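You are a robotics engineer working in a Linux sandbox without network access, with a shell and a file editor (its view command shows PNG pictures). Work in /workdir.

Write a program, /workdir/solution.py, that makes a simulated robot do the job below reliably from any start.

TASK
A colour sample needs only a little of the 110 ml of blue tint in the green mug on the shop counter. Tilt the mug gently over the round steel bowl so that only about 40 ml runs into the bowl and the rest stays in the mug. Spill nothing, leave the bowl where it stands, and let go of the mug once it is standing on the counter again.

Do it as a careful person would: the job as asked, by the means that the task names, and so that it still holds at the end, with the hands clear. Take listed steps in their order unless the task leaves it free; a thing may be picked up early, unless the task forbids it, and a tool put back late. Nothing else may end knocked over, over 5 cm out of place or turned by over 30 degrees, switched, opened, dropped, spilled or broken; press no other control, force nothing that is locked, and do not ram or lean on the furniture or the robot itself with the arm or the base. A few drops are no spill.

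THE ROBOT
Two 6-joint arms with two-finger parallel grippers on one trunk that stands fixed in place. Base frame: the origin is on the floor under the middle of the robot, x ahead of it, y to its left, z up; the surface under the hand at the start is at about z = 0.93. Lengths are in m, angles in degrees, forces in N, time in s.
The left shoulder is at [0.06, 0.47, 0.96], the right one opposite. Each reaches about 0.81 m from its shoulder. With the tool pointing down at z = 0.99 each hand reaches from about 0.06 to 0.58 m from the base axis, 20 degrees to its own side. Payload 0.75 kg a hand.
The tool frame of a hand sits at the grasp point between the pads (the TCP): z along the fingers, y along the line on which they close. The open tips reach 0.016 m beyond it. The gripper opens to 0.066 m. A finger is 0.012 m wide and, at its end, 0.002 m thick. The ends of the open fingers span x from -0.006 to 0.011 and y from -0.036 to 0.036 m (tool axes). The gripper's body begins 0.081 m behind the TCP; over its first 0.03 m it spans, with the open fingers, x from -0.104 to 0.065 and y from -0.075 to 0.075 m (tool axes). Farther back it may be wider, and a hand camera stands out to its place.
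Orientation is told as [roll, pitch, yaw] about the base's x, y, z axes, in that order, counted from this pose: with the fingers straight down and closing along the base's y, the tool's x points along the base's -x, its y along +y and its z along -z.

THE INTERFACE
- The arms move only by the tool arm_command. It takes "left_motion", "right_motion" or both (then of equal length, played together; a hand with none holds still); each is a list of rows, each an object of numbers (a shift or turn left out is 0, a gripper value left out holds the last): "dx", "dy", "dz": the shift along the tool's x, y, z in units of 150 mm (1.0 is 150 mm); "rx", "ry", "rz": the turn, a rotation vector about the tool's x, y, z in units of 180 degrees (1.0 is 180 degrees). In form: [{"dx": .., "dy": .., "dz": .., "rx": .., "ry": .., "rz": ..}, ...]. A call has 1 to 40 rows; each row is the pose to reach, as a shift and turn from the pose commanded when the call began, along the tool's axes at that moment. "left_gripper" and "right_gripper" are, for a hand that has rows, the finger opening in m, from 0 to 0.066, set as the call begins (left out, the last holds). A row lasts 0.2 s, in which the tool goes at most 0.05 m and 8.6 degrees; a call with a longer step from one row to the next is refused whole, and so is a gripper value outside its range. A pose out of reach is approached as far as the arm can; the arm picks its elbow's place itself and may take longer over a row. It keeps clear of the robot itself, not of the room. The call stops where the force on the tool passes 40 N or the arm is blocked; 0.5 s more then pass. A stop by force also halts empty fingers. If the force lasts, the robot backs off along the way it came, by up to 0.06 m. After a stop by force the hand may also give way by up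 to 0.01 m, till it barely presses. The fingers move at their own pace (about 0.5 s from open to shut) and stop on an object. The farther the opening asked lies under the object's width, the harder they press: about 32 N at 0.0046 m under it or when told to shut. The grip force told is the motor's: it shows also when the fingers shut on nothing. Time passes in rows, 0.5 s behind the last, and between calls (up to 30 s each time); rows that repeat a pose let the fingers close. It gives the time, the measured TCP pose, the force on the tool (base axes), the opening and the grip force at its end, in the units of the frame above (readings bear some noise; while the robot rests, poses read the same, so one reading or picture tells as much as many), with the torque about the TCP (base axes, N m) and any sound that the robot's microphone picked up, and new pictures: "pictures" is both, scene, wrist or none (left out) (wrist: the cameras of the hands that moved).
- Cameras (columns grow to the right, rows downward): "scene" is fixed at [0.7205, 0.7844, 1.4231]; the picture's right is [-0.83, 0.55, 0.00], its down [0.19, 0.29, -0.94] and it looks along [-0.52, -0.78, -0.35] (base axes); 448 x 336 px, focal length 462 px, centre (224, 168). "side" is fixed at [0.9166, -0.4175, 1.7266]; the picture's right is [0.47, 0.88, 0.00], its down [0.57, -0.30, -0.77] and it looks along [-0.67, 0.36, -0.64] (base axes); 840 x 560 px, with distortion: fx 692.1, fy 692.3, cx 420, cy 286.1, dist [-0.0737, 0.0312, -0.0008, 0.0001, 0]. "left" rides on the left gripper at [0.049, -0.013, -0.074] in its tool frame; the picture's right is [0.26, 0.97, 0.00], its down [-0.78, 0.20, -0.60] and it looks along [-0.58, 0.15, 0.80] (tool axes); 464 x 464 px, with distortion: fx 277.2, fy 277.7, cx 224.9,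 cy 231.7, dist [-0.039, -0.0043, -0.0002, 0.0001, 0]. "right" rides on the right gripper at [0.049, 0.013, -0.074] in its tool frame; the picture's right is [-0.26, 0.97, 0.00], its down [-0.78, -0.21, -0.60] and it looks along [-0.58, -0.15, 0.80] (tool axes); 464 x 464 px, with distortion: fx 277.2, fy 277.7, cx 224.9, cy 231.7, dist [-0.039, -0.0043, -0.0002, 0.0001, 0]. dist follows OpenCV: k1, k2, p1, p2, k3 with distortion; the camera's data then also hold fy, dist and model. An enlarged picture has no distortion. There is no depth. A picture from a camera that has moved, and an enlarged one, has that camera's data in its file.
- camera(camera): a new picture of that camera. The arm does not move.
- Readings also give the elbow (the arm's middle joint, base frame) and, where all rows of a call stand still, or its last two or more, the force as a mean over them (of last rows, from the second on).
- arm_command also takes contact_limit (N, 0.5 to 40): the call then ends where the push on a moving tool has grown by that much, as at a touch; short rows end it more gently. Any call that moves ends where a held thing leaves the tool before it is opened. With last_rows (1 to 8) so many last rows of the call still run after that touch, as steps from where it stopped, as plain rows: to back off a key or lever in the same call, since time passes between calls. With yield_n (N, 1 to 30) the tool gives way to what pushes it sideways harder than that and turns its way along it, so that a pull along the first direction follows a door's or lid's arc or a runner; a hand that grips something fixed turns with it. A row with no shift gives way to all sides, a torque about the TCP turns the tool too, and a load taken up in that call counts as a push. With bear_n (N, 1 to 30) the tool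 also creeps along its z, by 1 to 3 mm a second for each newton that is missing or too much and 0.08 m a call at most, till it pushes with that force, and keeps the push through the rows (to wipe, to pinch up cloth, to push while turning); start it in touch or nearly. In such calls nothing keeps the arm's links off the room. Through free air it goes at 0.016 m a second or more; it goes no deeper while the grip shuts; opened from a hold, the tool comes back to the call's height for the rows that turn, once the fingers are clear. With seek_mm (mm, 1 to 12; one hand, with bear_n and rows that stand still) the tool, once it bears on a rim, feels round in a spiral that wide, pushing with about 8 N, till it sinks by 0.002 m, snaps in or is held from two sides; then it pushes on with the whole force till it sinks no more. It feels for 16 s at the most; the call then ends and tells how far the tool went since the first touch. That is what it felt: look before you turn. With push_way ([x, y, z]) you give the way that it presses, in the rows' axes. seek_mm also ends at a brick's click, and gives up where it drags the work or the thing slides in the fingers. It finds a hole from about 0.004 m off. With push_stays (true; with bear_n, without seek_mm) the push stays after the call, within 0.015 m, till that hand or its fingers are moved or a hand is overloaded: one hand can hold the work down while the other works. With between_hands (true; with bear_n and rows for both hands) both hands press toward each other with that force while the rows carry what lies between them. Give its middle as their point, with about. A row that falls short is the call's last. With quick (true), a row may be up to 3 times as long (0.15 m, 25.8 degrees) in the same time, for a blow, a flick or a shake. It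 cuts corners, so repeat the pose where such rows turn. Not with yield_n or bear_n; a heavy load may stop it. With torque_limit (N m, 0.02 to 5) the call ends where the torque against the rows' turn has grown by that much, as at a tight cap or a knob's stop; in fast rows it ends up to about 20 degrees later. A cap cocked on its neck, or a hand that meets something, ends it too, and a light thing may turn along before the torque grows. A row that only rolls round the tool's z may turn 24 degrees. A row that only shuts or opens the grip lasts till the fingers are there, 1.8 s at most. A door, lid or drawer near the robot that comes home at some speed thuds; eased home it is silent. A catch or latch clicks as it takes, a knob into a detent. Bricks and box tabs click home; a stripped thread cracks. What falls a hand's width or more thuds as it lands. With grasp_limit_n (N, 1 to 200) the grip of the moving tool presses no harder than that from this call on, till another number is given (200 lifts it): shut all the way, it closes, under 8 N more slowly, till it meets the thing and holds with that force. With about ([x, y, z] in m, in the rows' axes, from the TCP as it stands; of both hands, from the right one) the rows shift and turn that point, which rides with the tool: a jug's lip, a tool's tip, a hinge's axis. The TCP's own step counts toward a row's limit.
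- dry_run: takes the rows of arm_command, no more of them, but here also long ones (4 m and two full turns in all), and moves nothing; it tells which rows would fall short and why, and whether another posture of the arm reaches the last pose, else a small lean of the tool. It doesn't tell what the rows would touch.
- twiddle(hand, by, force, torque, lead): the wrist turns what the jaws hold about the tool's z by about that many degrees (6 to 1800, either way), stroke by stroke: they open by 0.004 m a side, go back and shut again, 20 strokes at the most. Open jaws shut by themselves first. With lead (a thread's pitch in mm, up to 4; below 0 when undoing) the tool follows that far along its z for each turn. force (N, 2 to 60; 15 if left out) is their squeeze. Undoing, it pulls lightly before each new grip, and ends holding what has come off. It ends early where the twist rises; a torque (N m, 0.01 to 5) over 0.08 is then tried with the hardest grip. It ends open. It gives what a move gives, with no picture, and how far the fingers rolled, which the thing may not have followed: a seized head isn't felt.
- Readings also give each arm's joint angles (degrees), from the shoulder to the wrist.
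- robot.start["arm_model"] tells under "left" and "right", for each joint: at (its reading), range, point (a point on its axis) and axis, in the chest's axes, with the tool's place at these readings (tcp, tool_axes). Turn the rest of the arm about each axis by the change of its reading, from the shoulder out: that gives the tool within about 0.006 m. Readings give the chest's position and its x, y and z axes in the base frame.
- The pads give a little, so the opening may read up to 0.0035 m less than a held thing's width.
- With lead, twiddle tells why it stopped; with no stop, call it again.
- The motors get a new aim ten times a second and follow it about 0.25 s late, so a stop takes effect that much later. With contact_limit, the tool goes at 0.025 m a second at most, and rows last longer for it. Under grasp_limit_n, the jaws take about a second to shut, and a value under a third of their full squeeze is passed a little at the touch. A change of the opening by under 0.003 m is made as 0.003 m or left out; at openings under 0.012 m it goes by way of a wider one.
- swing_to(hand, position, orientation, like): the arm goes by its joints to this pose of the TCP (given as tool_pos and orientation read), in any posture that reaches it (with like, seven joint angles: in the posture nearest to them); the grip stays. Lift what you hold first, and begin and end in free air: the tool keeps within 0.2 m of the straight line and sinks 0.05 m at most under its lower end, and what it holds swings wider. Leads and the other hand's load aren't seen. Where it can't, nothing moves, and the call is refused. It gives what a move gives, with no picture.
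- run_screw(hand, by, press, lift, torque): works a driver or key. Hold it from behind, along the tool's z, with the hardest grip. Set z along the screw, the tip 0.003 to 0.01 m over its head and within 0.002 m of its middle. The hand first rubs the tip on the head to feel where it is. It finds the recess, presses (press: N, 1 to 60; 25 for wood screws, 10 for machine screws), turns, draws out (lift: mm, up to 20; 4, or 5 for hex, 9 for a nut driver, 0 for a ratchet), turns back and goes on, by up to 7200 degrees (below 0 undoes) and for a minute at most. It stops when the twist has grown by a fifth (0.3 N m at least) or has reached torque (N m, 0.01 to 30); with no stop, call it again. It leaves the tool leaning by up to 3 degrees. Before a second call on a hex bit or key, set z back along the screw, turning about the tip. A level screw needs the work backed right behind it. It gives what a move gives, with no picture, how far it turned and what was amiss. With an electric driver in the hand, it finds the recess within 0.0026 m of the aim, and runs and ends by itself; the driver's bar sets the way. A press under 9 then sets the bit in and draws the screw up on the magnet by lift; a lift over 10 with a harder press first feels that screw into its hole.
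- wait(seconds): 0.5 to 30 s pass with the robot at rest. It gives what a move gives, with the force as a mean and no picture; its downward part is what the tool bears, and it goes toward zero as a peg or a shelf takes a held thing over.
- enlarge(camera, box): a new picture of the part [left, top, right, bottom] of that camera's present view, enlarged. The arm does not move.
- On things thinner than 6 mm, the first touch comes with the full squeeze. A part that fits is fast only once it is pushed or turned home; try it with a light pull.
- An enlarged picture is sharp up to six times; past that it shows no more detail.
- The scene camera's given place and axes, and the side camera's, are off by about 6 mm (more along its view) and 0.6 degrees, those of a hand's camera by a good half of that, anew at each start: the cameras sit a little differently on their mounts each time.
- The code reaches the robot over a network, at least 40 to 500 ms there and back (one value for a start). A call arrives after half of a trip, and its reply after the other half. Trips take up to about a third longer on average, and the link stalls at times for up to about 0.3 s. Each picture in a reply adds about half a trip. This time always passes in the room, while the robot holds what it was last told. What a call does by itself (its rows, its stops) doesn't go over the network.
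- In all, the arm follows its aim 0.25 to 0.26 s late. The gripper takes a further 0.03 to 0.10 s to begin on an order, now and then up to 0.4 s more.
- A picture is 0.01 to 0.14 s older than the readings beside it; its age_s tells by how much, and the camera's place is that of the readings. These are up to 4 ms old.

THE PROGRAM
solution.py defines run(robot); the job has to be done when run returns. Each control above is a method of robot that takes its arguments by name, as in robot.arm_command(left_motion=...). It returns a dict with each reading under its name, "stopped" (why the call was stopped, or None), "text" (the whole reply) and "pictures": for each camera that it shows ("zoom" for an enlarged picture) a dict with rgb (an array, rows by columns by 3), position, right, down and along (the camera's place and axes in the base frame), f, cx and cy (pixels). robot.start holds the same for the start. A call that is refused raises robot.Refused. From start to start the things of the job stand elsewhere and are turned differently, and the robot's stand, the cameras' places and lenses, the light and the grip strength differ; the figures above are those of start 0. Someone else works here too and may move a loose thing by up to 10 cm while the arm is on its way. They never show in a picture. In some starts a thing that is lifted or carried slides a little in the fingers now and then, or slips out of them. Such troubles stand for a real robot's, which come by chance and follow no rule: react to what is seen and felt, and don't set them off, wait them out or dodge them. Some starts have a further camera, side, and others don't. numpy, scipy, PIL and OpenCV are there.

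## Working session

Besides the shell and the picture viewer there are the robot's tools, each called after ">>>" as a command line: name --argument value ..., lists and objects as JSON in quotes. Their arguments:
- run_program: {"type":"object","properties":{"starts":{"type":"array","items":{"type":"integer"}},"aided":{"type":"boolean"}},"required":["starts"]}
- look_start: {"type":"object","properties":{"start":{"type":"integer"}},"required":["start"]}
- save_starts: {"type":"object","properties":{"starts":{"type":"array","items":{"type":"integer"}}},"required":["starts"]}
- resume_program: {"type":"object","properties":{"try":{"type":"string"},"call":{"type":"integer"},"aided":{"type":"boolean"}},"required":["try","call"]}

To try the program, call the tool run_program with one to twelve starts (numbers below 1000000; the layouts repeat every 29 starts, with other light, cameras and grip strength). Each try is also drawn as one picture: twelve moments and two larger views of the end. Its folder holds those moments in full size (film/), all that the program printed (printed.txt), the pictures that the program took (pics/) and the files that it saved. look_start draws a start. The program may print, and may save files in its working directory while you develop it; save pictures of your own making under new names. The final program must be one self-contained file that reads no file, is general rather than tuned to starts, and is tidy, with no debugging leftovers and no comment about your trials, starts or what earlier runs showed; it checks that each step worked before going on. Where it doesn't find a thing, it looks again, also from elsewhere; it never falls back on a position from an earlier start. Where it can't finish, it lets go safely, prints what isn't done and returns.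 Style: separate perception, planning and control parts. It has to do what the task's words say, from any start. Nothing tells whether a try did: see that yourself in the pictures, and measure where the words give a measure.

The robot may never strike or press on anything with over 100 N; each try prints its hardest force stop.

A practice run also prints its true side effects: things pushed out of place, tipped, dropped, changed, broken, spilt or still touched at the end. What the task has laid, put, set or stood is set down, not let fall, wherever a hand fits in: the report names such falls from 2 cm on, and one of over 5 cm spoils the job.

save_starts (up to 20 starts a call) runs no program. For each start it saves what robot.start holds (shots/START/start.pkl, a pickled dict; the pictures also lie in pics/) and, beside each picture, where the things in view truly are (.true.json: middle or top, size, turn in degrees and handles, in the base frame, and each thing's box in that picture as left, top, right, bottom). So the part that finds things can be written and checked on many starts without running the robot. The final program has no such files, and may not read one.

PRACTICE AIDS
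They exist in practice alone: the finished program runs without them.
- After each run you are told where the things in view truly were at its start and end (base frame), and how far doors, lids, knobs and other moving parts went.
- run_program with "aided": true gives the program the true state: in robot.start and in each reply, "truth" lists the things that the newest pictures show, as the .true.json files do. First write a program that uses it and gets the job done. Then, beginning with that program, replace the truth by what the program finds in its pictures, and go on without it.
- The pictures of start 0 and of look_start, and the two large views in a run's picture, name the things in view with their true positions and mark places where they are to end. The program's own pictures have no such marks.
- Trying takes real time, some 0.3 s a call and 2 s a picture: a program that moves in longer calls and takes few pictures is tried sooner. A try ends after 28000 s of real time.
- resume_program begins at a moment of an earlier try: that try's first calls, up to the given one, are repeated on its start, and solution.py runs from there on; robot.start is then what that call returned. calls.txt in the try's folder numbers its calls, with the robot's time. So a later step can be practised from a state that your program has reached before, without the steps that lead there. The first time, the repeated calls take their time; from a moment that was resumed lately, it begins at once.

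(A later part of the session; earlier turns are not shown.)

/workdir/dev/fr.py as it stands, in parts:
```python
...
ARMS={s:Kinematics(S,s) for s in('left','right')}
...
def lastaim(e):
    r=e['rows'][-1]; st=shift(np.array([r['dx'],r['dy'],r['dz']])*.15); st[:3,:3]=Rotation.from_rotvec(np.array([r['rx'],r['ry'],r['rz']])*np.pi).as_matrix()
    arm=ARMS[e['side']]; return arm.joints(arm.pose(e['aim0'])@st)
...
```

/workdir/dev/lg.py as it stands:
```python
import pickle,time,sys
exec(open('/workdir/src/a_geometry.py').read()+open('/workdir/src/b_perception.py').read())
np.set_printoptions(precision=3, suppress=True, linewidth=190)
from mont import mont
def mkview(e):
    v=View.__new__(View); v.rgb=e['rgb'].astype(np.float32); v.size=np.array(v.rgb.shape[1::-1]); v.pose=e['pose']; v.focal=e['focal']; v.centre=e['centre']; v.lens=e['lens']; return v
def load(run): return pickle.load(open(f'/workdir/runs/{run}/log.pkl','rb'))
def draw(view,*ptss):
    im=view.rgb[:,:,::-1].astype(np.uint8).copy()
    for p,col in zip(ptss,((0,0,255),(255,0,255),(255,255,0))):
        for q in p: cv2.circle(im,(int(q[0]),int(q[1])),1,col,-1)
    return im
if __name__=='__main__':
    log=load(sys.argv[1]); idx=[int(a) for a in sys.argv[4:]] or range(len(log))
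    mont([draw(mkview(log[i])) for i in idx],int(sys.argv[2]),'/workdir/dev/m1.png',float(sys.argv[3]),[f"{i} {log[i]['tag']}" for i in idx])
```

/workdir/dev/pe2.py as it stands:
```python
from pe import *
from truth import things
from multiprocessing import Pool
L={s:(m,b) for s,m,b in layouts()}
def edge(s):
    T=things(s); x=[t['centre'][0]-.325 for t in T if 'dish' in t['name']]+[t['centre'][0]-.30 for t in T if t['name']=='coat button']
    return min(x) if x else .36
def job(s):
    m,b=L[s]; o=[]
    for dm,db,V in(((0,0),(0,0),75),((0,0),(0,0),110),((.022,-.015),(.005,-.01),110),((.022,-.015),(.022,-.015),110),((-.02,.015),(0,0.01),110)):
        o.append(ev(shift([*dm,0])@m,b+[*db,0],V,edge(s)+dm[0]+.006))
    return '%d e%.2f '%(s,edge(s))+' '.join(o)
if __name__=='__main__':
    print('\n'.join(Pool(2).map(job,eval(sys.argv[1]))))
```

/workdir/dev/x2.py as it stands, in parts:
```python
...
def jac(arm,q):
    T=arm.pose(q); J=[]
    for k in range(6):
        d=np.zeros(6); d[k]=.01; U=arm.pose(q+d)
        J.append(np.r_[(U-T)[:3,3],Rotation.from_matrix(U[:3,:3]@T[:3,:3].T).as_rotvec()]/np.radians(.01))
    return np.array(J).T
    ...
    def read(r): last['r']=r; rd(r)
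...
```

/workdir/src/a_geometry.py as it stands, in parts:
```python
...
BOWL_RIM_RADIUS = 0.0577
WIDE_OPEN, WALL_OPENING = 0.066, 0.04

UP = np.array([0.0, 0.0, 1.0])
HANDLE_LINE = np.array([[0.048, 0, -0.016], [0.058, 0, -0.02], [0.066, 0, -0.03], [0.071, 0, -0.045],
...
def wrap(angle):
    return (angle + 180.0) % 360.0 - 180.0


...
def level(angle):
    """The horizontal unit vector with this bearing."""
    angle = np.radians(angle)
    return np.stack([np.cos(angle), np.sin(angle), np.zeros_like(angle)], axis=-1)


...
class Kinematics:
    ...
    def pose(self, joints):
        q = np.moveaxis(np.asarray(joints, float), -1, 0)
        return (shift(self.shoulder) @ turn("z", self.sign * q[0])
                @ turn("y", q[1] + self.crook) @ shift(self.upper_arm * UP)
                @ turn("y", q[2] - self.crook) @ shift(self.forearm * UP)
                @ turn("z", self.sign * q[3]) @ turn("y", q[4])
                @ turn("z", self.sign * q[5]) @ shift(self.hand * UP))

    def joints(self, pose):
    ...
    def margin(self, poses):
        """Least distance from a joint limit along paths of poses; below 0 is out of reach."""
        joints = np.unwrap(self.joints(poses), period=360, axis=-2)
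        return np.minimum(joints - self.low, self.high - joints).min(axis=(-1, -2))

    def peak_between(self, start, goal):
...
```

```bash
cd /workdir; cat src/b_perception.py
```

```text
# --------------------------------------------------------------------------
# Perception
# --------------------------------------------------------------------------

# Corners of a finger's outline in the tool frame, y counted from its pad.
FINGER_OUTLINE = np.array([[0.0131, 0.0149, -0.010], [0.0092, -0.0003, 0.0158],
                           [-0.0008, -0.0006, 0.0151], [-0.0173, 0.004, -0.030]])


class View:
    """A picture with its camera."""

    def __init__(self, picture):
        self.rgb = np.asarray(picture["rgb"], np.float32)
        self.size = np.array(self.rgb.shape[1::-1])
        self.pose = frame(picture["position"], unit(np.array(picture["along"])), np.array(picture["right"]))
        self.focal = np.array([picture["f"], picture.get("fy") or picture["f"]])
        self.centre = np.array([picture["cx"], picture["cy"]])
        self.lens = np.zeros(5) if picture.get("dist") is None else np.array(picture["dist"])

    @property
    def position(self):
        return self.pose[:3, 3]

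    def distort(self, ideal):
        x, y = ideal[..., 0], ideal[..., 1]
        k1, k2, p1, p2, k3 = self.lens
        r2 = np.minimum(x * x + y * y, 2.0)
        gain = 1 + r2 * (k1 + r2 * (k2 + r2 * k3))
        return np.stack([x * gain + 2 * p1 * x * y + p2 * (r2 + 2 * x * x),
                         y * gain + 2 * p2 * x * y + p1 * (r2 + 2 * y * y)], axis=-1)

    def project(self, points):
        local = (points - self.position) @ self.pose[:3, :3]
        return self.distort(local[..., :2] / np.maximum(local[..., 2:], 1e-3)) * self.focal + self.centre

    def rays(self, pixels):
        ideal = seen = (pixels - self.centre) / self.focal
        for _ in range(6):
            ideal = ideal + seen - self.distort(ideal)
        return unit(np.concatenate([ideal, np.ones_like(ideal[..., :1])], axis=-1) @ self.pose[:3, :3].T)

    def on_plane(self, rays, point, normal):
        return self.position + rays * ((point - self.position) @ normal / (rays @ normal))[..., None]

    def scale(self, point):
        """Pixels per metre at that point."""
        return self.focal[0] / max((point - self.position) @ self.pose[:3, 2], 1e-3)

    def shows(self, pixels):
        return np.all((pixels > 2) & (pixels < self.size - 3), axis=-1)


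def sample(image, pixels):
    grid = pixels.reshape(len(pixels), -1, 2).astype(np.float32) - 0.5
    values = cv2.remap(image, grid[..., 0], grid[..., 1], cv2.INTER_LINEAR, borderMode=cv2.BORDER_REPLICATE)
    return values.reshape(pixels.shape[:-1] + image.shape[2:])


def gradients(image, blur):
    smooth = cv2.GaussianBlur(image, (0, 0), blur)
    return cv2.Sobel(smooth, cv2.CV_32F, 1, 0) / 8, cv2.Sobel(smooth, cv2.CV_32F, 0, 1) / 8


def outward_normals(loop):
    """Of a closed curve of pixels that runs along the first axis."""
    along = np.roll(loop, -1, axis=0) - np.roll(loop, 1, axis=0)
    normals = unit(along[..., ::-1] * [1, -1] + 1e-9)
    return normals * np.sign(np.sum((loop - loop.mean(axis=0)) * normals, axis=(0, -1)))[..., None]


def find_edges(view, image, pixels, normals, reach, order=1, share=1.0):
    """Along each normal, a rise (order 1) or a ridge (order 2), and its strength.

    Of those with at least `share` of the strongest one's strength, the outermost is taken.
    """
    steps = np.arange(-reach - 4, reach + 4.01, 0.5)
    profiles = sample(image, pixels[:, None] + steps[:, None] * normals[:, None])
    response = gaussian_filter1d(profiles, 2, axis=1, order=order) * (2 if order == 1 else -4)
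    peaks = response * ((response == maximum_filter1d(response, 3, axis=1)) & (np.abs(steps) <= reach))
    best = len(steps) - 1 - (peaks >= share * peaks.max(axis=1, keepdims=True))[:, ::-1].argmax(axis=1)
    before, peak, after = (response[np.arange(len(best)), np.clip(best + k, 0, len(steps) - 1)] for k in (-1, 0, 1))
    between = np.clip(0.25 * (before - after) / np.minimum(before - 2 * peak + after, -1e-9), -0.5, 0.5)
    found = pixels + (steps[best] + between)[:, None] * normals
    return found, peaks[np.arange(len(best)), best] * view.shows(found)


def camera_offset(view, pictures):
    """How far a hand camera truly is from its given place, in its own axes, told by the open fingers' outline.

    `view` is the camera in the tool's frame.  Edges that show in none of the pictures do not count.
    """
    points, ahead = [], []
    for side in (-1, 1):
        corners = (FINGER_OUTLINE + [0, WIDE_OPEN / 2, 0]) * [1, side, 1]
        for first, second, count in zip(corners, corners[1:], (10, 5, 10)):
            points.append(first + np.linspace(0.15, 0.85, count)[:, None] * (second - first))
            ahead.append(points[-1] + 0.01 * (second - first))
    points = np.vstack(points)
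    along = unit(view.project(np.vstack(ahead)) - view.project(points))[:, None]
    best = np.zeros(3)
    for step, count, blur in ((0.001, 9, 2.0), (0.0003, 5, 1.0)):
        offsets = best + np.mgrid[(slice(-count, count + 1),) * 3].reshape(3, -1).T * step * [1, 1, 1.8]
        pixels = view.project(points - (offsets @ view.pose[:3, :3].T)[:, None])
        scores = 0.0
        for rgb in pictures:
            dx, dy = (sample(slope, pixels) for slope in gradients(np.log(rgb + 20), blur))
            across = np.abs(dx * along[..., 1] - dy * along[..., 0]).max(axis=-1)
            lengthwise = np.abs(dx * along[..., 0] + dy * along[..., 1]).max(axis=-1)
            edge = np.maximum(across - 2 * lengthwise, 0)
            scores += (edge / (edge + 0.04)).mean(axis=1)
        best = offsets[scores.argmax()]
    return best


def fit_curves(view, curves, finders, sways, reach, slack=0.9):
    """Fit closed curves to edges that lie up to `reach` pixels off.

    `curves` gives their points for a vector of values, which are expected within `sways` of zero.
    Returns the values and, for each curve, the share of it that was seen within `slack` pixels.
    """
    sways, values = np.array(sways), np.zeros(len(sways))
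    for search in np.geomspace(max(reach, 6), 2.5, 4):
        matches = []
        for points, finder in zip(curves(values), finders):
            pixels = view.project(points)
            normals = outward_normals(pixels)
            found, good = finder(view, points, pixels, normals, search)
            if good.sum() < 12:
                return values, [0.0] * len(finders)
            matches.append((good, found[good], normals[good]))
        spread = max(search / 6, 0.4)

        def misses(trial):
            return [np.sum((view.project(points[good]) - found) * normals, axis=1)
                    for points, (good, found, normals) in zip(curves(trial), matches)]

        def residuals(trial):
            off = np.concatenate(misses(trial)) / spread
            return np.concatenate([np.sign(off) * np.sqrt(np.log1p(off ** 2)), 2 * trial / sways])

        values = least_squares(residuals, values, x_scale=sways, method="lm").x
    return values, [np.sum(np.abs(off) < slack) / len(match[0]) for off, match in zip(misses(values), matches)]


def greenness(view):
    red, green, blue = np.moveaxis(view.rgb, -1, 0)
    return (green - (red + blue) / 2) / (cv2.GaussianBlur(green, (0, 0), 3) + 25)


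def mug_edges(view, points, pixels, normals, reach):
    """Where the white lining meets the green glaze."""
    found, strength = find_edges(view, greenness(view), pixels, normals, reach)
    lining = sample(view.rgb, found - 2.5 * normals)
    return found, (strength > 0.025) & (lining.min(axis=1) > 0.62 * lining.max(axis=1)) & (lining.max(axis=1) > 40)


def bowl_edges(view, points, pixels, normals, reach):
    """The bright ridge of the steel rim, with grey inside it."""
    found, strength = find_edges(view, np.log(view.rgb.min(axis=2) + 20), pixels, normals, reach, order=2)
    inside = sample(view.rgb, found - 5 * normals)
    return found, (strength > 0.015) & (np.ptp(inside, axis=1) < 0.35 * inside.max(axis=1) + 5)


def mug_outline():
    ring = circle(1.0, 200)
    return ring * (MUG_RIM_RADIUS + MUG_OVAL[0] * np.cos(np.radians(2 * (bearing(ring) - MUG_OVAL[1]))))[:, None]


@dataclass(eq=False)
class Vessel:
    """How a vessel's rim looks, and how high it is when the vessel stands on the counter."""
    name: str
    radius: float
    rim_z: float
    outline: np.ndarray
    edges: callable


MUG = Vessel("mug", MUG_RIM_RADIUS, COUNTER_Z + MUG_HEIGHT, mug_outline(), mug_edges)
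BOWL = Vessel("bowl", BOWL_RIM_RADIUS, COUNTER_Z + BOWL_HEIGHT, circle(BOWL_RIM_RADIUS, 200), bowl_edges)


def ring_candidates(view, vessel):
    """Middles of level rings of the vessel's size and height that are white or grey inside, the likeliest first."""
    step = 0.002
    size = int(vessel.radius / step) + 6
    offsets = np.mgrid[-size:size + 1, -size:size + 1] * step
    distance, double_angle = np.hypot(*offsets), 2 * np.arctan2(*offsets)
    ring = np.exp(-((distance - vessel.radius) / 0.004) ** 2)
    disc = 1.0 * (distance < vessel.radius - 0.008)
    area = np.mgrid[0.14:0.74:step, -0.7:0.7:step, 0:1][..., 0].transpose(1, 2, 0)
    found = []
    for height in vessel.rim_z + np.linspace(-0.03, 0.03, 5):
        points = area + height * UP
        pixels = view.project(points)
        top = sample(view.rgb, pixels)
        shown = view.shows(pixels) & (angle_between(view.position - points, UP) < 72)
        dx, dy = gradients(np.log(top + 20), 1.0)
        edges = ((dx + 1j * dy) ** 2).sum(axis=2)
        edges *= shown / (np.abs(edges) + 0.001)
        roundness = (cv2.filter2D(edges.real, -1, ring * np.cos(double_angle))
                     + cv2.filter2D(edges.imag, -1, ring * np.sin(double_angle))) / ring.sum()
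        grey = shown * np.interp(np.ptp(top, axis=2) / (top.max(axis=2) + 15), [0.25, 0.45], [1, 0])
        scores = roundness * cv2.filter2D(grey, -1, disc / disc.sum())
        peaks = (scores == maximum_filter(scores, 25)) & (scores > 0.3)
        found += zip(scores[peaks], points[peaks])
    best = []
    for _, point in sorted(found, key=lambda entry: -entry[0]):
        if all(angle_between(point - view.position, other - view.position) > 4 for other in best):
            best.append(point)
    return best[:3]


def likeliest_rim(view, mug, reach):
    """The mug's pose shifted by up to `reach`, so that its rim lies best on an edge from white to green."""
    across = slice(-reach, reach, 0.0015)
    offsets = np.mgrid[across, across, -reach:reach:5j].reshape(3, -1).T @ view.pose[:3, :3].T
    pixels = view.project(transform(mug, MUG.outline[::4])[:, None] + offsets)
    normals = outward_normals(pixels)
    dx, dy = (sample(slope, pixels) for slope in gradients(greenness(view), 2.0))
    rise = dx * normals[..., 0] + dy * normals[..., 1] - 2 * np.abs(dx * normals[..., 1] - dy * normals[..., 0])
    white = sample(view.rgb, pixels - 5 * normals)
    white = white.min(axis=-1) > 0.62 * white.max(axis=-1)
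    return shift(offsets[(rise.clip(0, 0.01) * white).sum(axis=0).argmax()]) @ mug


def fit_rim(view, vessel, guess, reach, sway, least=0.3, slack=0.9):
    """The vessel's pose, up to `reach` from the guess and leaning by about `sway`.

    None if less than the share `least` of its rim shows.
    """
    values, (seen,) = fit_curves(view, lambda trial: [transform(nudged(guess, trial), vessel.outline)], [vessel.edges],
                                 [0.05] * 3 + [sway] * 2, reach * view.scale(guess[:3, 3]), slack)
    return nudged(guess, values) if seen > least else None


@dataclass
class Sighting:
    """Where a camera saw a standing vessel's rim.  Its distance is far surer than its bearing."""
    camera: np.ndarray
    place: np.ndarray
    raw_place: np.ndarray     # as seen, which is steadier for telling a move


def sighting_of(view, vessel, rim):
    """The sighting with the camera's lean taken out.  None if the vessel would not look so on the counter."""
    sight = Rotation.from_rotvec(np.cross(rim[:3, 2], UP)).apply(rim[:3, 3] - view.position)
    drop = view.position[2] - vessel.rim_z
    if angle_between(rim[:3, 2], UP) > 12 or abs(sight[2] + drop) > 0.035:
        return None
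    if np.linalg.norm(sight[:2]) > drop:
        sight = np.sqrt(max(sight @ sight - drop ** 2, 0)) * level(bearing(sight))
    return Sighting(view.position, (view.position + sight) * [1, 1, 0] + vessel.rim_z * UP, rim[:3, 3])


def fuse(sightings):
    """The place that best agrees with sightings from different sides."""
    ways = [level(bearing(sighting.place - sighting.camera)) for sighting in sightings]
    weights = [np.eye(3) + 10 * np.outer(way, way) for way in ways]
    return np.linalg.solve(sum(weights), sum(weight @ seen.place for weight, seen in zip(weights, sightings)))


def find_handle(view, mug):
    """The mug's pose turned so that x points to the handle.  None if no handle shows."""
    red, green, blue = np.moveaxis(view.rgb, -1, 0)
    glaze = np.clip(8 * (green - np.maximum(red, blue)) / (green + 25), 0, 1)
    turns = np.arange(0.0, 360.0, 2.0)
    pixels = view.project(transform(mug @ turn("z", turns), HANDLE_LINE[:4]))
    found = sample(glaze, pixels) * view.shows(pixels)
    scores = (found - (np.roll(found, 9, axis=0) + np.roll(found, -9, axis=0)) / 2).mean(axis=1)
    scores = gaussian_filter1d(scores, 2, mode="wrap")
    return mug @ turn("z", turns[scores.argmax()]) if scores.max() > 0.4 else None


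def counter_edge(view, mug):
    """The x up to which the counter's even brown is seen to run from a standing mug toward the robot."""
    counter = frame(mug[:3, 3] - MUG_HEIGHT * mug[:3, 2], mug[:3, 2], level(0.0))
    points = np.mgrid[-0.05:-0.2:-0.002, -0.15:0.15:0.002, 0:1][..., 0].transpose(1, 2, 0)
    pixels = view.project(transform(counter, points))
    red, green, blue = np.moveaxis(sample(cv2.GaussianBlur(view.rgb, (0, 0), 1), pixels), -1, 0)
    even = maximum_filter(np.hypot(*gradients(np.log((green + 20) / (red + 20)), 0.7)), 5) < 0.045
    bare = view.shows(pixels) & (red > green) & (red > blue + 3) & even
    return mug[0, 3] + points[np.append(bare[:-1].mean(axis=1) < 0.35, True).argmax(), 0, 0]


# The tint's surface is told by its normal `up` and its `head`, the height over the lowest point of the inner rim.

def tint_volume(tilt, head):
    across = np.linspace(-0.995, 0.995, 200)
    tilt, head = np.radians(tilt)[..., None], np.asarray(head)[..., None]
    column = MUG_DEPTH + (head - (1 + across) * MUG_BORE * np.sin(tilt)) / np.cos(tilt)
    return 1e6 * np.pi * MUG_BORE ** 2 * np.average(column.clip(0), axis=-1, weights=np.sqrt(1 - across ** 2))


def head_for(volume, tilt):
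    heads = np.linspace(-0.09, 0.03, 241)
    return np.interp(volume, tint_volume(tilt, heads), heads)


def tilt_for(volume, head):
    tilts = np.arange(86.0, 19.0, -0.5)
    return np.interp(volume, tint_volume(tilts, head), tilts)


def tint_edge(mug, up, head, count=240):
    """Where the surface meets the wall."""
    ring = circle(MUG_BORE, count)
    slope = up @ mug[:3, :3]
    rise = np.asarray(head)[..., None] - MUG_BORE * np.hypot(*slope[:2]) - ring @ slope
    return transform(mug, ring + (rise / slope[2])[..., None] * UP)


def shows_inside(view, mug, points):
    """Whether points of the inner wall show through the mug's mouth."""
    centre, axis = mug[:3, 3], mug[:3, 2]
    mouth = np.linalg.norm(view.on_plane(points - view.position, centre, axis) - centre, axis=-1)
    return (mouth < MUG_BORE - 0.001) & (np.abs((centre - points) @ axis - MUG_DEPTH / 2) < MUG_DEPTH / 2 - 0.004)


def past_finger(view, mug, tool, opening, points):
    """Whether points show clear of the finger that is in the mug."""
    side = np.sign((mug - tool)[:3, 3] @ tool[:3, 1])
    edge = transform(tool, (FINGER_OUTLINE[:2] + [0, opening / 2, 0]) * [1, side, 1]) - view.position
    normal = unit(np.cross(*edge))
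    return unit(points - view.position) @ normal * np.sign(normal @ tool[:3, 0]) > 0.03


def lining_shade(view):
    """High on the white lining, low on the dark blue tint."""
    return view.rgb[..., :2].mean(axis=2) - 0.5 * view.rgb[..., 2]


def likeliest_head(view, mug, up, heads, shows):
    points = tint_edge(mug, up, heads, 480).swapaxes(0, 1)
    pixels = view.project(points)
    normals = outward_normals(pixels)
    dx, dy = (sample(slope, pixels) for slope in gradients(np.log(lining_shade(view).clip(0) + 8), 2.5))
    rise = dx * normals[..., 0] + dy * normals[..., 1] - 2 * np.abs(dx * normals[..., 1] - dy * normals[..., 0])
    return heads[(rise.clip(0, 0.1) * shows(points)).sum(axis=0).argmax()]


def fit_standing_tint(view, mug):
    """The pose of a standing mug whose rim was found, and the volume in it.  None if no edge of tint shows."""
    shade = lining_shade(view)

    def shows(points):
        return shows_inside(view, mug, points)

    def edges(view, points, pixels, normals, reach):
        found, strength = find_edges(view, shade, pixels, normals, reach, share=0.4)
        darker = sample(shade, found - 3 * normals) < 0.85 * sample(shade, found + 3 * normals)
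        return found, (strength > 1) & darker & shows(points)

    def curves(values):
        pose = nudged(mug, values)
        return transform(pose, MUG.outline), tint_edge(pose, pose[:3, 2], head + values[5])

    head = likeliest_head(view, mug, mug[:3, 2], np.arange(-MUG_DEPTH, -0.03, 0.0005), shows)
    for reach in (24, 12):
        values, seen = fit_curves(view, curves, [mug_edges, edges], [0.05] * 3 + [5.0] * 2 + [0.05], reach)
        mug, head = nudged(mug, values), head + values[5]
    return (mug, float(tint_volume(0.0, head))) if seen[1] > 0.3 else None


def fit_tilted_tint(view, mug, tool, opening, up, sway, heads):
    """The surface in a held mug: its normal, within about `sway` of `up`, and its head.  None if no edge shows."""
    shade = np.log(lining_shade(view).clip(0) + 8)

    def shows(points):
        return shows_inside(view, mug, points) & past_finger(view, mug, tool, opening, points)

    def edges(view, points, pixels, normals, reach):
        found, strength = find_edges(view, shade, pixels, normals, reach, share=0.6)
        darker = sample(shade, found + 4 * normals) - sample(shade, found - 4 * normals) > 0.15
        return found, (strength > 0.02) & darker & shows(points)

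    def surface(values):
        return (turn("x", values[1]) @ turn("y", values[2]))[:3, :3] @ up, head + values[0]

    head = likeliest_head(view, mug, up, heads, shows)
    values, (seen,) = fit_curves(view, lambda trial: [tint_edge(mug, *surface(trial), 900)], [edges],
                                 [0.05, sway, sway], 14)
    return surface(values) if seen > 0.01 else None
```

```bash
cd /workdir/dev; cat pe.py; ls ../runs | tr '\n' ' '
```

```text
import time,sys
exec(''.join(open('/workdir/src/'+f).read() for f in('a_geometry.py','b_perception.py','c_planning.py')))
from truth import start,mugbowl
S=start(0); arms=[Kinematics(S,s) for s in('left','right')]
def ev(mug,bowl,V=90,edge=.36):
    tilts=pour_tilts(V,V-40); out=''; relayed=RELAY_WORTH
    for k in range(3):
        p=plan_job(arms,mug,bowl,edge,tilts,relayed)
        if not p: return out+'NO'
        out+='%s%.1f'%('LR'[arms.index(p.arm)],p.score)
        if p.relay is None: return out
        out+='>'; mug=p.relay; relayed=.01
    return out+'LOOP'
def layouts():
    for s in range(29):
        m,y,b=mugbowl(s); yield s,standing(np.r_[m,0],np.degrees(y)),np.r_[b,1.0]
if __name__=='__main__':
    for GRIP_LEAN,GRIP_DEPTH in eval(sys.argv[1]):
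        t=time.time(); print(GRIP_LEAN,GRIP_DEPTH,' '.join('%d:%s'%(s,ev(m,b,80)) for s,m,b in layouts()),round(time.time()-t))
003_start0 004_start10 004_start6 005_start18 006_start26 007_start0 007_start22 007_start4 008_start6 009_start10 009_start14 009_start15 009_start5 009_start6 010_start1 010_start13 010_start16 010_start21 010_start26 010_start3 010_start7 010_start8 011_start0 011_start6 012_start0 012_start29 012_start58 013_start0 013_start6 014_start0 014_start35 014_start6 014_start64 015_start0 015_start29 015_start35 015_start6 016_start14 016_start29 016_start5 016_start6 017_start14 017_start29 017_start4 017_start6 018_start26 018_start29 018_start5 019_start116 019_start117 019_start123 019_start124 019_start132 019_start136 019_start137 019_start139 019_start142 019_start143 020_start117 020_start123 020_start124 020_start137 020_start139 020_start26 020_start5 020_start6 021_start0 021_start1 021_start123 021_start137 021_start26 021_start27 021_start4 021_start7 022_start1 022_start123 023_start123 024_start123 024_start137 025_start123 026_start0 026_start1 026_start123 026_start137 026_start26 026_start27 026_start4 026_start7 
```

```bash
cd /workdir/dev; cat > gg.py <<'E'
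from fr import *
import glob
def G(arm,q,pose):
    el=arm.upper_arm*np.sin(np.radians(q[1]+arm.crook)); wr=el+arm.forearm*np.sin(np.radians(q[1]+q[2]))
    out=level(arm.sign*q[0]); tcp=(pose[:3,3]-arm.shoulder)@out
    mug=tcp+0.035*pose[:3,2]@out
    return 9.8*(.8*el+.85*wr+.3*tcp+.44*mug), el,wr,tcp
if __name__=='__main__':
  for r in sorted(glob.glob('/workdir/runs/02[1-5]*')):
    try: L=[e for e in load(r.split('/')[-1]) if e['tag']=='cmd' and e['held']]
    except Exception as x: print(r,x); continue
    if not L: continue
    rows=[]
    for e in L:
        arm=ARMS[e['side']]; q=arm.joints(e['pose']); rows.append((G(arm,q,e['pose'])[0],wrap(q-e['q0'])[1],wrap(lastaim(e)-q)[1],q[1],q[2],bool(e['stopped']),np.linalg.norm(e['F'])))
    R=np.array(rows); up=R[R[:,1]<-.5]
    print(r[-12:],'maxG %.2f'%R[:,0].max(),'stops',int(R[:,5].sum()),'lifts:',' '.join('%.1f:%.1f'%(a[0],a[2]) for a in up[np.argsort(-up[:,0])][:10]))
E
python3 gg.py; python3 fr.py 025_start123 left 60 260 | grep H | head -70
```

```text
s/022_start1 maxG 11.30 stops 0 lifts: 11.1:-3.2 10.6:-3.1 9.7:-2.6 8.9:-2.6 8.0:-2.3 7.0:-1.8
022_start123 maxG 11.48 stops 13 lifts: 11.3:-3.6 10.3:-3.4 8.3:-2.6
023_start123 maxG 11.14 stops 0 lifts: 11.1:-3.6 11.0:-4.0 11.0:-3.8 10.9:-3.9 10.2:-3.4 9.6:-3.4 8.7:-2.8 8.2:-2.8 8.1:-3.0
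024_start123 maxG 11.49 stops 14 lifts: 10.2:-3.6 9.8:-3.4 9.6:-3.1 9.4:-3.4 9.1:-3.5 8.8:-3.1 8.7:-3.2 8.3:-2.8 8.0:-3.0
024_start137 maxG 10.70 stops 0 lifts: 10.5:-3.5 10.5:-4.0 10.4:-3.9 10.2:-2.7 10.1:-3.1 10.1:-4.0 10.1:-3.3 10.1:-0.4 10.1:-3.5 10.0:-3.1
/workdir/runs/025_start123 [Errno 2] No such file or directory: '/workdir/runs/025_start123/log.pkl'Traceback (most recent call last):
  File "/workdir/dev/fr.py", line 15, in <module>
    for e in load(sys.argv[1]):
             ~~~~^^^^^^^^^^^^^
  File "/workdir/dev/lg.py", line 7, in load
    def load(run): return pickle.load(open(f'/workdir/runs/{run}/log.pkl','rb'))
                                      ~~~~^^^^^^^^^^^^^^^^^^^^^^^^^^^^^^^^^^^^^
FileNotFoundError: [Errno 2] No such file or directory: '/workdir/runs/025_start123/log.pkl'
```

```bash
cd /workdir/dev; cat > fr2.py <<'E'
from gg import *
np.set_printoptions(precision=1,suppress=True,linewidth=220)
for e in load(sys.argv[1]):
    if e['tag']=='cmd' and e['held'] and float(sys.argv[2])<=e['t']<=float(sys.argv[3]):
        arm=ARMS[e['side']]; q=arm.joints(e['pose']); tau=(jac(arm,q).T@np.r_[e['F'],np.cross(-arm.hand*e['pose'][:3,2],e['F'])])[1:3]
        print('%.0f'%e['t'],e['side'][0],'S' if e['stopped'] else ' ','n%2d'%len(e['rows']),'q %.1f %.1f'%(q[1],q[2]),'G %.2f'%G(arm,q,e['pose'])[0],'dq',wrap(q-e['q0'])[1:3],'lead',wrap(lastaim(e)-q)[1:3],'tau',tau,'F %.0f'%np.linalg.norm(e['F']),'z %.3f'%e['pose'][2,3])
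E
python3 fr2.py 024_start123 0 230 | head -80; ls ../runs/025_start123; cat ../runs/024_start123/printed.txt | head -30
```

```text
93 l   n 6 q 37.0 45.1 G 10.25 dq [ 0.  -3.2] lead [-3.2  0.2] tau [5.6 3.8] F 15 z 1.028
95 l   n 5 q 37.0 46.4 G 10.26 dq [-0.   1.2] lead [-0.9  1.2] tau [-1.1 -0.6] F 2 z 1.022
97 l   n 7 q 36.9 42.5 G 10.24 dq [-0.1 -4. ] lead [-3.7  0.5] tau [6.7 3.8] F 13 z 1.043
98 l   n 5 q 36.9 44.7 G 10.25 dq [-0.   2.1] lead [-1.3  0.7] tau [ 1.  -0.8] F 15 z 1.031
101 l   n11 q 35.9 41.2 G 10.16 dq [-0.9 -3.7] lead [-3.6 -0.3] tau [7.3 4.1] F 14 z 1.052
104 l   n11 q 36.1 42.0 G 10.19 dq [0.2 0.7] lead [-0.9  1. ] tau [-1.   0.3] F 11 z 1.041
106 l   n 6 q 32.4 41.0 G 9.80 dq [-3.8 -0.7] lead [-3.4  0.3] tau [7.9 2. ] F 28 z 1.080
108 l   n 6 q 32.5 47.8 G 9.89 dq [0.2 6.7] lead [-0.7  1.3] tau [-1.5 -1.2] F 6 z 1.041
110 l   n 6 q 29.4 47.9 G 9.57 dq [-3.1  0. ] lead [-3.1 -0.5] tau [7.1 2.8] F 15 z 1.068
112 l   n 5 q 29.5 52.6 G 9.62 dq [0.1 4.6] lead [-0.5  0.6] tau [-0.9 -1.2] F 7 z 1.042
113 l   n 6 q 27.2 51.4 G 9.36 dq [-2.3 -1.3] lead [-3.4  0.1] tau [7.1 2.8] F 15 z 1.068
115 l   n 5 q 27.0 57.6 G 9.38 dq [-0.2  6.1] lead [-1.   0.5] tau [ 0.4 -1. ] F 10 z 1.036
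117 l   n 6 q 24.3 56.2 G 9.08 dq [-2.6 -1.4] lead [-3.5  0.1] tau [6.9 3.8] F 13 z 1.066
118 l   n 5 q 24.2 61.3 G 9.11 dq [-0.1  5. ] lead [-0.8  0.6] tau [ 0.1 -0.9] F 7 z 1.039
120 l   n 5 q 21.7 60.8 G 8.84 dq [-2.5 -0.6] lead [-3.1 -0.6] tau [6.6 3.9] F 13 z 1.062
122 l   n 5 q 21.7 64.6 G 8.84 dq [-0.   3.8] lead [-0.2  0.1] tau [-0.8 -1.1] F 5 z 1.042
123 l   n 5 q 20.3 63.1 G 8.67 dq [-1.4 -1.5] lead [-3.2 -0.2] tau [6.6 3.1] F 12 z 1.061
125 l   n 5 q 20.2 67.8 G 8.66 dq [-0.1  4.6] lead [-1.   0.5] tau [ 0.4 -1.2] F 10 z 1.036
126 l   n 5 q 17.0 67.3 G 8.32 dq [-3.1 -0.6] lead [-2.8 -0.7] tau [6.8 3.9] F 13 z 1.064
128 l   n 5 q 18.0 70.3 G 8.41 dq [1. 3.] lead [-0.5  0.3] tau [-0.6 -0.1] F 2 z 1.040
130 l   n 5 q 18.0 70.4 G 8.42 dq [-0.1  0.1] lead [-2.8  0.1] tau [5.5 1.4] F 14 z 1.039
132 l   n 5 q 17.5 73.3 G 8.40 dq [-0.4  2.9] lead [-2.8  0.1] tau [ 6.  -0.7] F 26 z 1.028
135 l   n14 q 17.5 75.8 G 8.38 dq [-0.   2.5] lead [-0.2  0.2] tau [-1.6 -2.7] F 12 z 1.015
137 l   n 4 q 17.5 75.9 G 8.37 dq [-0.  0.] lead [-0.2  0.2] tau [-1.5  0.8] F 10 z 1.014
227 l   n 8 q 19.6 71.3 G 8.01 dq [-0.2 -4.5] lead [-0.9 -0.7] tau [1.5 3.8] F 21 z 1.030
229 l   n 6 q 19.7 71.7 G 8.04 dq [-0.1  0.5] lead [-2.8  0.5] tau [ 5.3 -0.5] F 23 z 1.027
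calls.txt
film
film.png
printed.txt
solution.py
  43 mug left [0.501 0.173] hdl 88 V 108.1 rest 68.1
  43 plan left score 4.7 az -80 (array([0.411, 0.173]), 90)
 181 mug left [0.404 0.177] hdl 100 V 108.0 rest 68.0
 181 plan left score 7.2 az 60 False
 282 stance lip 125 heading 160 inset 30 [50. 56. 62. 68. 74.]
Beginning anew: the left arm was stopped: stopped in row 2 (left hand): the force on the tool passed its limit at 40 N (the readin
While freeing the hand, the left arm was stopped: stopped in row 6 (left hand): the force on the tool passed its limit at 40 N (th
While freeing the hand, the left arm was stopped: stopped in row 4 (left hand): the force on the tool passed its limit at 40 N (th
While freeing the hand, the left arm was stopped: stopped in row 4 (left hand): the force on the tool passed its limit at 40 N (th
While freeing the hand, the left arm was stopped: stopped in row 5 (left hand): the force on the tool passed its limit at 40 N (th
While freeing the hand, the left arm was stopped: stopped in row 4 (left hand): the force on the tool passed its limit at 40 N (th
While freeing the hand, the left arm was stopped: stopped in row 5 (left hand): the force on the tool passed its limit at 40 N (th
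While freeing the hand, the left arm was stopped: stopped in row 5 (left hand): the force on the tool passed its limit at 40 N (th
While freeing the hand, the left arm was stopped: stopped in row 4 (left hand): the force on the tool passed its limit at 40 N (th
While freeing the hand, the left arm was stopped: stopped in row 4 (left hand): the force on the tool passed its limit at 40 N (th
While freeing the hand, the left arm was stopped: stopped in row 4 (left hand): the force on the tool passed its limit at 40 N (th
While freeing the hand, the left arm was stopped: stopped in row 4 (left hand): the force on the tool passed its limit at 40 N (th
While freeing the hand, the left arm was stopped: stopped in row 4 (left hand): the force on the tool passed its limit at 40 N (th
The left hand could not be freed from the mug.
Not done: about 0 ml of 40 ml have been poured.
```

```bash
cd /workdir/dev; python3 fr2.py 022_start1 0 300 | head -70;  cat ../runs/025_start123/printed.txt | head -60
```

```text
45 l   n 8 q 11.0 85.0 G 7.12 dq [ 0.2 -4.3] lead [ 0.7 -1.5] tau [-0.1  4. ] F 22 z 1.027
48 l   n11 q 10.5 84.9 G 7.14 dq [-0.4 -0.2] lead [-2.   0.1] tau [ 5.2 -0. ] F 18 z 1.026
52 l   n13 q 19.0 69.9 G 8.14 dq [  8.7 -15.2] lead [ 0.2 -0.7] tau [-0.5  3.5] F 25 z 1.057
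55 l   n13 q 27.1 59.1 G 9.23 dq [  8.2 -10.9] lead [ 0.  -0.7] tau [-0.5  2.4] F 21 z 1.073
58 l   n13 q 31.3 51.5 G 10.15 dq [ 4.4 -7.9] lead [-0.  -0.8] tau [-0.8  2.8] F 31 z 1.109
62 l   n12 q 35.8 48.4 G 11.12 dq [ 4.6 -3.4] lead [-0.4 -0.4] tau [-1.1  2.5] F 32 z 1.120
63 l   n 4 q 35.8 48.4 G 11.13 dq [ 0.2 -0.5] lead [-1.1 -0.5] tau [1.4 2.4] F 18 z 1.121
66 l   n 6 q 36.0 50.5 G 11.20 dq [0.1 2.2] lead [ 0.2 -0.8] tau [-1.  -0.2] F 4 z 1.110
68 l   n 4 q 37.4 48.0 G 11.30 dq [ 1.6 -2.8] lead [-0.4 -0.5] tau [-0.9  2.8] F 34 z 1.107
72 l   n 9 q 37.0 54.3 G 11.30 dq [-0.3  6. ] lead [-3.3  0.1] tau [7.4 0.1] F 35 z 1.087
77 l   n11 q 34.2 58.7 G 11.08 dq [-2.5  3.9] lead [-3.2 -0.1] tau [7.4 0.1] F 32 z 1.106
79 l   n 7 q 33.6 60.8 G 11.03 dq [-0.4  1.7] lead [-3.2  0.4] tau [7.5 0.2] F 31 z 1.107
81 l   n 7 q 33.2 63.8 G 10.98 dq [-0.2  2.7] lead [-3.2  0.2] tau [7.6 0.1] F 31 z 1.104
84 l   n 7 q 32.9 65.8 G 10.93 dq [-0.   1.6] lead [-3.  -0.1] tau [7.3 0. ] F 29 z 1.104
86 l   n 4 q 32.8 65.9 G 10.92 dq [ 0.1 -0.3] lead [-2.3 -1.2] tau [5.6 3.3] F 11 z 1.103
88 l   n 6 q 32.8 66.9 G 10.91 dq [0.1 0.7] lead [-1.9  0.2] tau [ 3.4 -0.8] F 19 z 1.106
90 l   n 4 q 32.8 68.1 G 10.90 dq [0.1 0.9] lead [-1.4  0.1] tau [1.9 0.1] F 7 z 1.101
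92 l   n 5 q 32.7 68.9 G 10.88 dq [0.1 0.7] lead [-1.2  0.1] tau [ 2.1 -0.7] F 13 z 1.101
94 l   n 4 q 32.7 69.4 G 10.87 dq [0.1 0.3] lead [-0.9 -0.1] tau [ 1.5 -0.8] F 11 z 1.099
96 l   n 5 q 32.8 69.5 G 10.86 dq [ 0.2 -0.2] lead [-0.6  0.3] tau [ 0.2 -1.1] F 8 z 1.103
98 l   n 4 q 32.8 70.1 G 10.85 dq [0.1 0.3] lead [-0.3  0.1] tau [-0.5 -1.2] F 7 z 1.101
99 l   n 4 q 33.0 70.2 G 10.86 dq [ 0.3 -0.1] lead [-0.2  0.2] tau [-1.5 -0.8] F 3 z 1.099
101 l   n 4 q 33.0 70.7 G 10.86 dq [0.2 0.3] lead [-0.1  0. ] tau [-0.6 -1. ] F 5 z 1.095
103 l   n 4 q 33.1 71.0 G 10.86 dq [ 0.2 -0. ] lead [-0.1 -0.2] tau [-0.9 -0.5] F 2 z 1.095
105 l   n 4 q 33.1 71.1 G 10.86 dq [ 0.2 -0.2] lead [ 0.  -0.7] tau [-1.1  2.8] F 22 z 1.095
107 l   n 5 q 33.3 71.0 G 10.87 dq [ 0.3 -0.3] lead [ 0.  -0.1] tau [-0.8  0.1] F 4 z 1.097
112 l   n18 q 37.1 48.8 G 11.27 dq [  3.9 -22.5] lead [ 0.  -1.2] tau [-1.5  2.4] F 32 z 1.106
114 l   n11 q 36.1 46.8 G 10.63 dq [-0.8 -2.4] lead [-3.1  0.1] tau [6.9 1.4] F 25 z 1.075
118 l   n11 q 29.9 53.3 G 9.70 dq [-6.  6.] lead [-2.6  0. ] tau [6.6 0.6] F 28 z 1.064
120 l   n10 q 23.8 62.6 G 8.93 dq [-5.8  8.9] lead [-2.6  0.5] tau [ 6.  -0.5] F 29 z 1.044
123 l   n10 q 15.6 75.5 G 7.95 dq [-7.8 12.3] lead [-2.3  0.3] tau [ 6.2 -0.1] F 23 z 1.036
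126 l   n11 q 8.8 85.2 G 6.98 dq [-6.6  9.5] lead [-1.8 -0. ] tau [ 5.3 -0.5] F 20 z 1.036
128 l   n 4 q 8.7 85.4 G 6.98 dq [ 0.1 -0. ] lead [-0.1 -0.2] tau [0.9 0.1] F 3 z 1.035
130 l   n 6 q 8.8 87.7 G 6.99 dq [0.1 2.3] lead [0.5 0. ] tau [-1.  -1.1] F 4 z 1.022
134 l   n15 q 9.5 89.7 G 7.02 dq [0.7 2. ] lead [0.9 0.6] tau [-5.  -5.6] F 20 z 1.007
136 l   n 5 q 9.6 90.3 G 7.01 dq [0.  0.6] lead [ 0.8 -0. ] tau [-2.2 -1.9] F 6 z 1.003
start q [  56.2   37.9   50.7  -46.3   30.8 -158.2] lead [0. 0.] tau [-0.5 -0.2  0.7] F [-3.4  6.9 -2.6] z 1.101 STOP
wait q [  56.1   38.1   50.5  -46.    30.7 -158.4] lead [-0.1  0.1] tau [-0.1  0.   0.8] F [-4.1  6.4 -3. ] z 1.100 None
-1 q [  56.1   38.1   50.5  -46.4   30.8 -157.7] lead [-1.2 -0. ] tau [ 0.9  2.9 -0. ] F [  7.1 -13.5   0.5] z 1.100 None
-2 q [  56.1   37.9   50.9  -46.8   30.5 -157.6] lead [-2.  -0.6] tau [-0.6  6.6  1.4] F [ 12.7 -16.8  -4.2] z 1.100 None
-3 q [  56.1   37.9   50.8  -46.3   30.8 -157.9] lead [-3.  -0.7] tau [-0.3  7.6  4. ] F [  1.8  -1.8 -13.4] z 1.100 None
-4 q [  56.1   37.9   50.5  -46.1   30.7 -158.1] lead [-4.  -0.7] tau [ 0.5 11.3  3.8] F [ 12.3 -20.  -12.1] z 1.102 None
-5 q [  56.1   37.8   50.5  -46.4   30.9 -157.8] lead [-4.9 -1.1] tau [-0.2  0.3  1.2] F [-4.8  7.8 -4.2] z 1.103 STOP
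-6 q [  56.1   37.8   50.4  -45.9   30.8 -158.4] lead [-5.8 -1.2] tau [-0.   0.5  0.4] F [-0.6  0.9 -1.4] z 1.105 STOP
-7 q [  56.1   37.8   49.9  -45.9   31.1 -158.3] lead [-6.8 -1. ] tau [-0.8  0.2  1.1] F [-4.   8.7 -4.2] z 1.108 STOP
-8 q [  56.1   37.8   49.8  -46.4   31.1 -157.9] lead [-7.8 -1.4] tau [-0.4  0.1  1. ] F [-4.2  7.6 -3.7] z 1.109 STOP
-9 q [  56.1   37.8   49.9  -46.9   31.  -157.5] lead [-8.8 -1.8] tau [-0.   1.1 -0.3] F [ 4.5 -6.6  1.2] z 1.109 STOP
-6 q [  56.    37.8   49.2  -45.1   31.3 -159.1] lead [-5.9 -0.1] tau [-0.8 14.7  4.9] F [ 19.1 -25.8 -14.7] z 1.111 None
-3 q [  56.1   37.8   49.4  -45.7   31.3 -158.9] lead [-2.8  0.6] tau [ 0.5  0.3 -0.7] F [ 3.6 -7.1  2.7] z 1.111 STOP
```

```bash
cd /workdir; cp -r src dev/src_v5; cd dev; time python3 pe2.py "range(29)" > pe_before.txt; cat pe_before.txt
python3 - <<'E'
import re
p='/workdir/src/a_geometry.py'; s=open(p).read()
s=s.replace('''        return np.minimum(joints - self.low, self.high - joints).min(axis=(-1, -2))
''','''        reserve = np.minimum(joints - self.low, self.high - joints).min(axis=-1)
        return np.minimum(reserve, 25 * (SHOULDER_STRENGTH - self.shoulder_load(poses, joints))).min(axis=-1)

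    def shoulder_load(self, poses, joints):
        """The moment that the arm and a full mug put on the shoulder, in N m."""
        elbow = self.upper_arm * np.sin(np.radians(joints[..., 1] + self.crook))
        wrist = elbow + self.forearm * np.sin(np.radians(joints[..., 1] + joints[..., 2]))
        fingers = np.sum(poses[..., :3, 2] * level(self.sign * joints[..., 0]), axis=-1)
        return 9.8 * (0.8 * elbow + 1.59 * wrist + (0.74 * self.hand + 0.015) * fingers)
''')
s=s.replace('''WIDE_OPEN, WALL_OPENING = 0.066, 0.04
''','''WIDE_OPEN, WALL_OPENING = 0.066, 0.04
SHOULDER_STRENGTH = 11.0      # N m that a shoulder surely lifts
''')
open(p,'w').write(s)
E
time python3 pe2.py "range(29)" > pe_after.txt; cat pe_after.txt
```

```text
0 e0.26 L10.1 L7.8>R6.0 L7.8>R6.0 L7.7>R6.0 L8.9
1 e0.26 L10.0 L7.8>R13.3 L7.8>R12.2 L7.8>R13.1 L8.9
2 e0.26 L12.1 L11.8 L10.5 L10.4 L12.1
3 e0.31 L11.9 L10.4 L10.1 L8.9 L11.7
4 e0.26 L7.8>R12.4 L7.8>R12.4 L7.8>R12.8 L7.8>R13.5 L7.8>R12.2
5 e0.26 L13.0 L12.8 L12.4 L12.2 L12.9
6 e0.26 L12.8 L12.4 L12.3 L12.0 L12.5
7 e0.36 L6.5>L3.8 L4.7>L7.2 L3.1>L5.3 L1.3>L2.1 L8.6
8 e0.26 L7.7>R12.5 L7.7>R12.5 L7.7>R13.5 L7.7>R13.3 L7.7>R13.5
9 e0.26 L11.8 L9.2 L8.0 L6.6>L8.4 L11.6
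10 e0.26 L12.8 L12.5 L12.3 L12.1 L12.6
11 e0.31 L12.1 L11.6 L10.3 L10.1 L11.9
12 e0.31 L11.7 L10.1 L9.0 L7.2>L7.2 L10.3
13 e0.26 L13.0 L12.7 L10.5 L9.9 L12.8
14 e0.26 L13.3 L13.2 L13.1 L12.9 L13.3
15 e0.31 L12.6 L12.2 L12.0 L11.7 L12.2
16 e0.26 L7.8>R12.3 L7.8>R12.3 L7.8>R13.5 L7.8>R13.5 L7.8>R13.4
17 e0.26 L12.6 L10.7 L10.5 L10.2 L11.7
18 e0.31 L12.1 L7.9 L6.7>L10.3 L6.8>R6.0 L11.8
19 e0.31 L11.8 L10.1 L9.0 L7.2 L10.2
20 e0.31 L7.8>R13.6 L7.8>R13.4 L7.8>R13.5 L7.6>R11.8 L7.8>R13.1
21 e0.36 L7.3 L4.4>R6.0 L0.6>R0.9 L3.9>R5.4 L5.9>R6.0
22 e0.26 L12.4 L11.9 L10.9 L10.4 L12.1
23 e0.26 L9.9 L7.7>R8.1 L7.7>R7.7 L7.7>R7.9 L7.6>R6.0
24 e0.26 L13.1 L12.8 L12.7 L11.5 L12.6
25 e0.26 L11.7 L9.1 L8.4 L7.8>R13.4 L10.1
26 e0.31 L2.3>R13.5 L2.3>R13.3 L3.9>R13.3 L3.9>R13.3 L7.4>R13.3
27 e0.31 L8.8 L7.8>R12.8 NO NO L7.8>R12.6
28 e0.31 L12.6 L11.7 L9.8 L10.4 L12.1
0 e0.26 L7.8>R6.0 L7.8>R6.0 L7.8>R6.0 L7.7>R6.0 L5.4>R6.0
1 e0.26 L7.8>R13.6 L7.8>R13.3 L7.8>R12.2 L7.8>R13.1 L7.8>R12.1
2 e0.26 L12.4 L11.8 L10.4 L10.1 L12.1
3 e0.31 L10.5 L8.9 L7.3 L6.0>R6.0 L10.5
4 e0.26 L7.8>R12.4 L7.8>R12.4 L7.8>R12.8 L7.8>R13.5 L7.8>R12.2
5 e0.26 L13.0 L12.8 L12.4 L12.2 L12.9
6 e0.26 L12.8 L12.4 L12.3 L12.0 L12.5
7 e0.36 L1.6>L2.5 L0.1>L0.2 NO NO L3.2
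8 e0.26 L7.7>R12.5 L7.7>R12.5 L7.7>R13.5 L7.7>R13.3 L7.7>R13.5
9 e0.26 L9.0 L9.2 L6.7>L8.6 L5.3 L11.9
10 e0.26 L12.8 L12.5 L12.3 L12.1 L12.6
11 e0.31 L11.7 L10.5 L8.9 L7.2 L11.8
12 e0.31 L8.5 L7.2 L6.4>R6.0 L7.2>R6.0 L8.1
13 e0.26 L13.0 L12.7 L10.1 L10.2 L12.8
14 e0.26 L13.3 L13.2 L13.1 L12.9 L13.3
15 e0.31 L12.6 L12.2 L12.0 L11.0 L12.2
16 e0.26 L7.8>R12.3 L7.8>R12.3 L7.8>R13.5 L7.8>R13.5 L7.8>R13.4
17 e0.26 L11.2 L10.5 L10.2 L9.1 L11.0
18 e0.31 L11.7 L7.8 L5.7>L8.8 L6.8>R6.0 L11.7
19 e0.31 L8.4 L7.2 L4.0 NO L8.4
20 e0.31 L7.8>R13.6 L7.8>R13.4 L7.8>R13.5 L7.6>R11.8 L7.8>R13.1
21 e0.36 L4.4>R6.0 L4.4>R6.0 L0.6>R0.9 L3.9>R5.4 L5.9>R6.0
22 e0.26 L12.1 L11.9 L10.7 L9.0 L12.1
23 e0.26 L7.7>R9.1 L7.7>R8.1 L7.7>R7.7 L7.7>R7.9 L7.6>R6.0
24 e0.26 L12.8 L12.8 L12.2 L11.8 L12.6
25 e0.26 L8.3 L7.8>R13.1 L7.8>R13.0 L7.8>R13.4 L8.0
26 e0.31 L2.3>R13.5 L2.3>R13.3 L3.9>R13.3 L3.9>R13.3 L7.4>R13.3
27 e0.31 L7.8>R12.8 L7.8>R12.8 NO NO L7.8>R12.6
28 e0.31 L12.4 L11.7 L9.8 L10.0 L12.1
real	0m21.111s
user	0m39.742s
sys	0m0.143s

real	0m31.575s
user	0m55.365s
sys	0m0.138s
```

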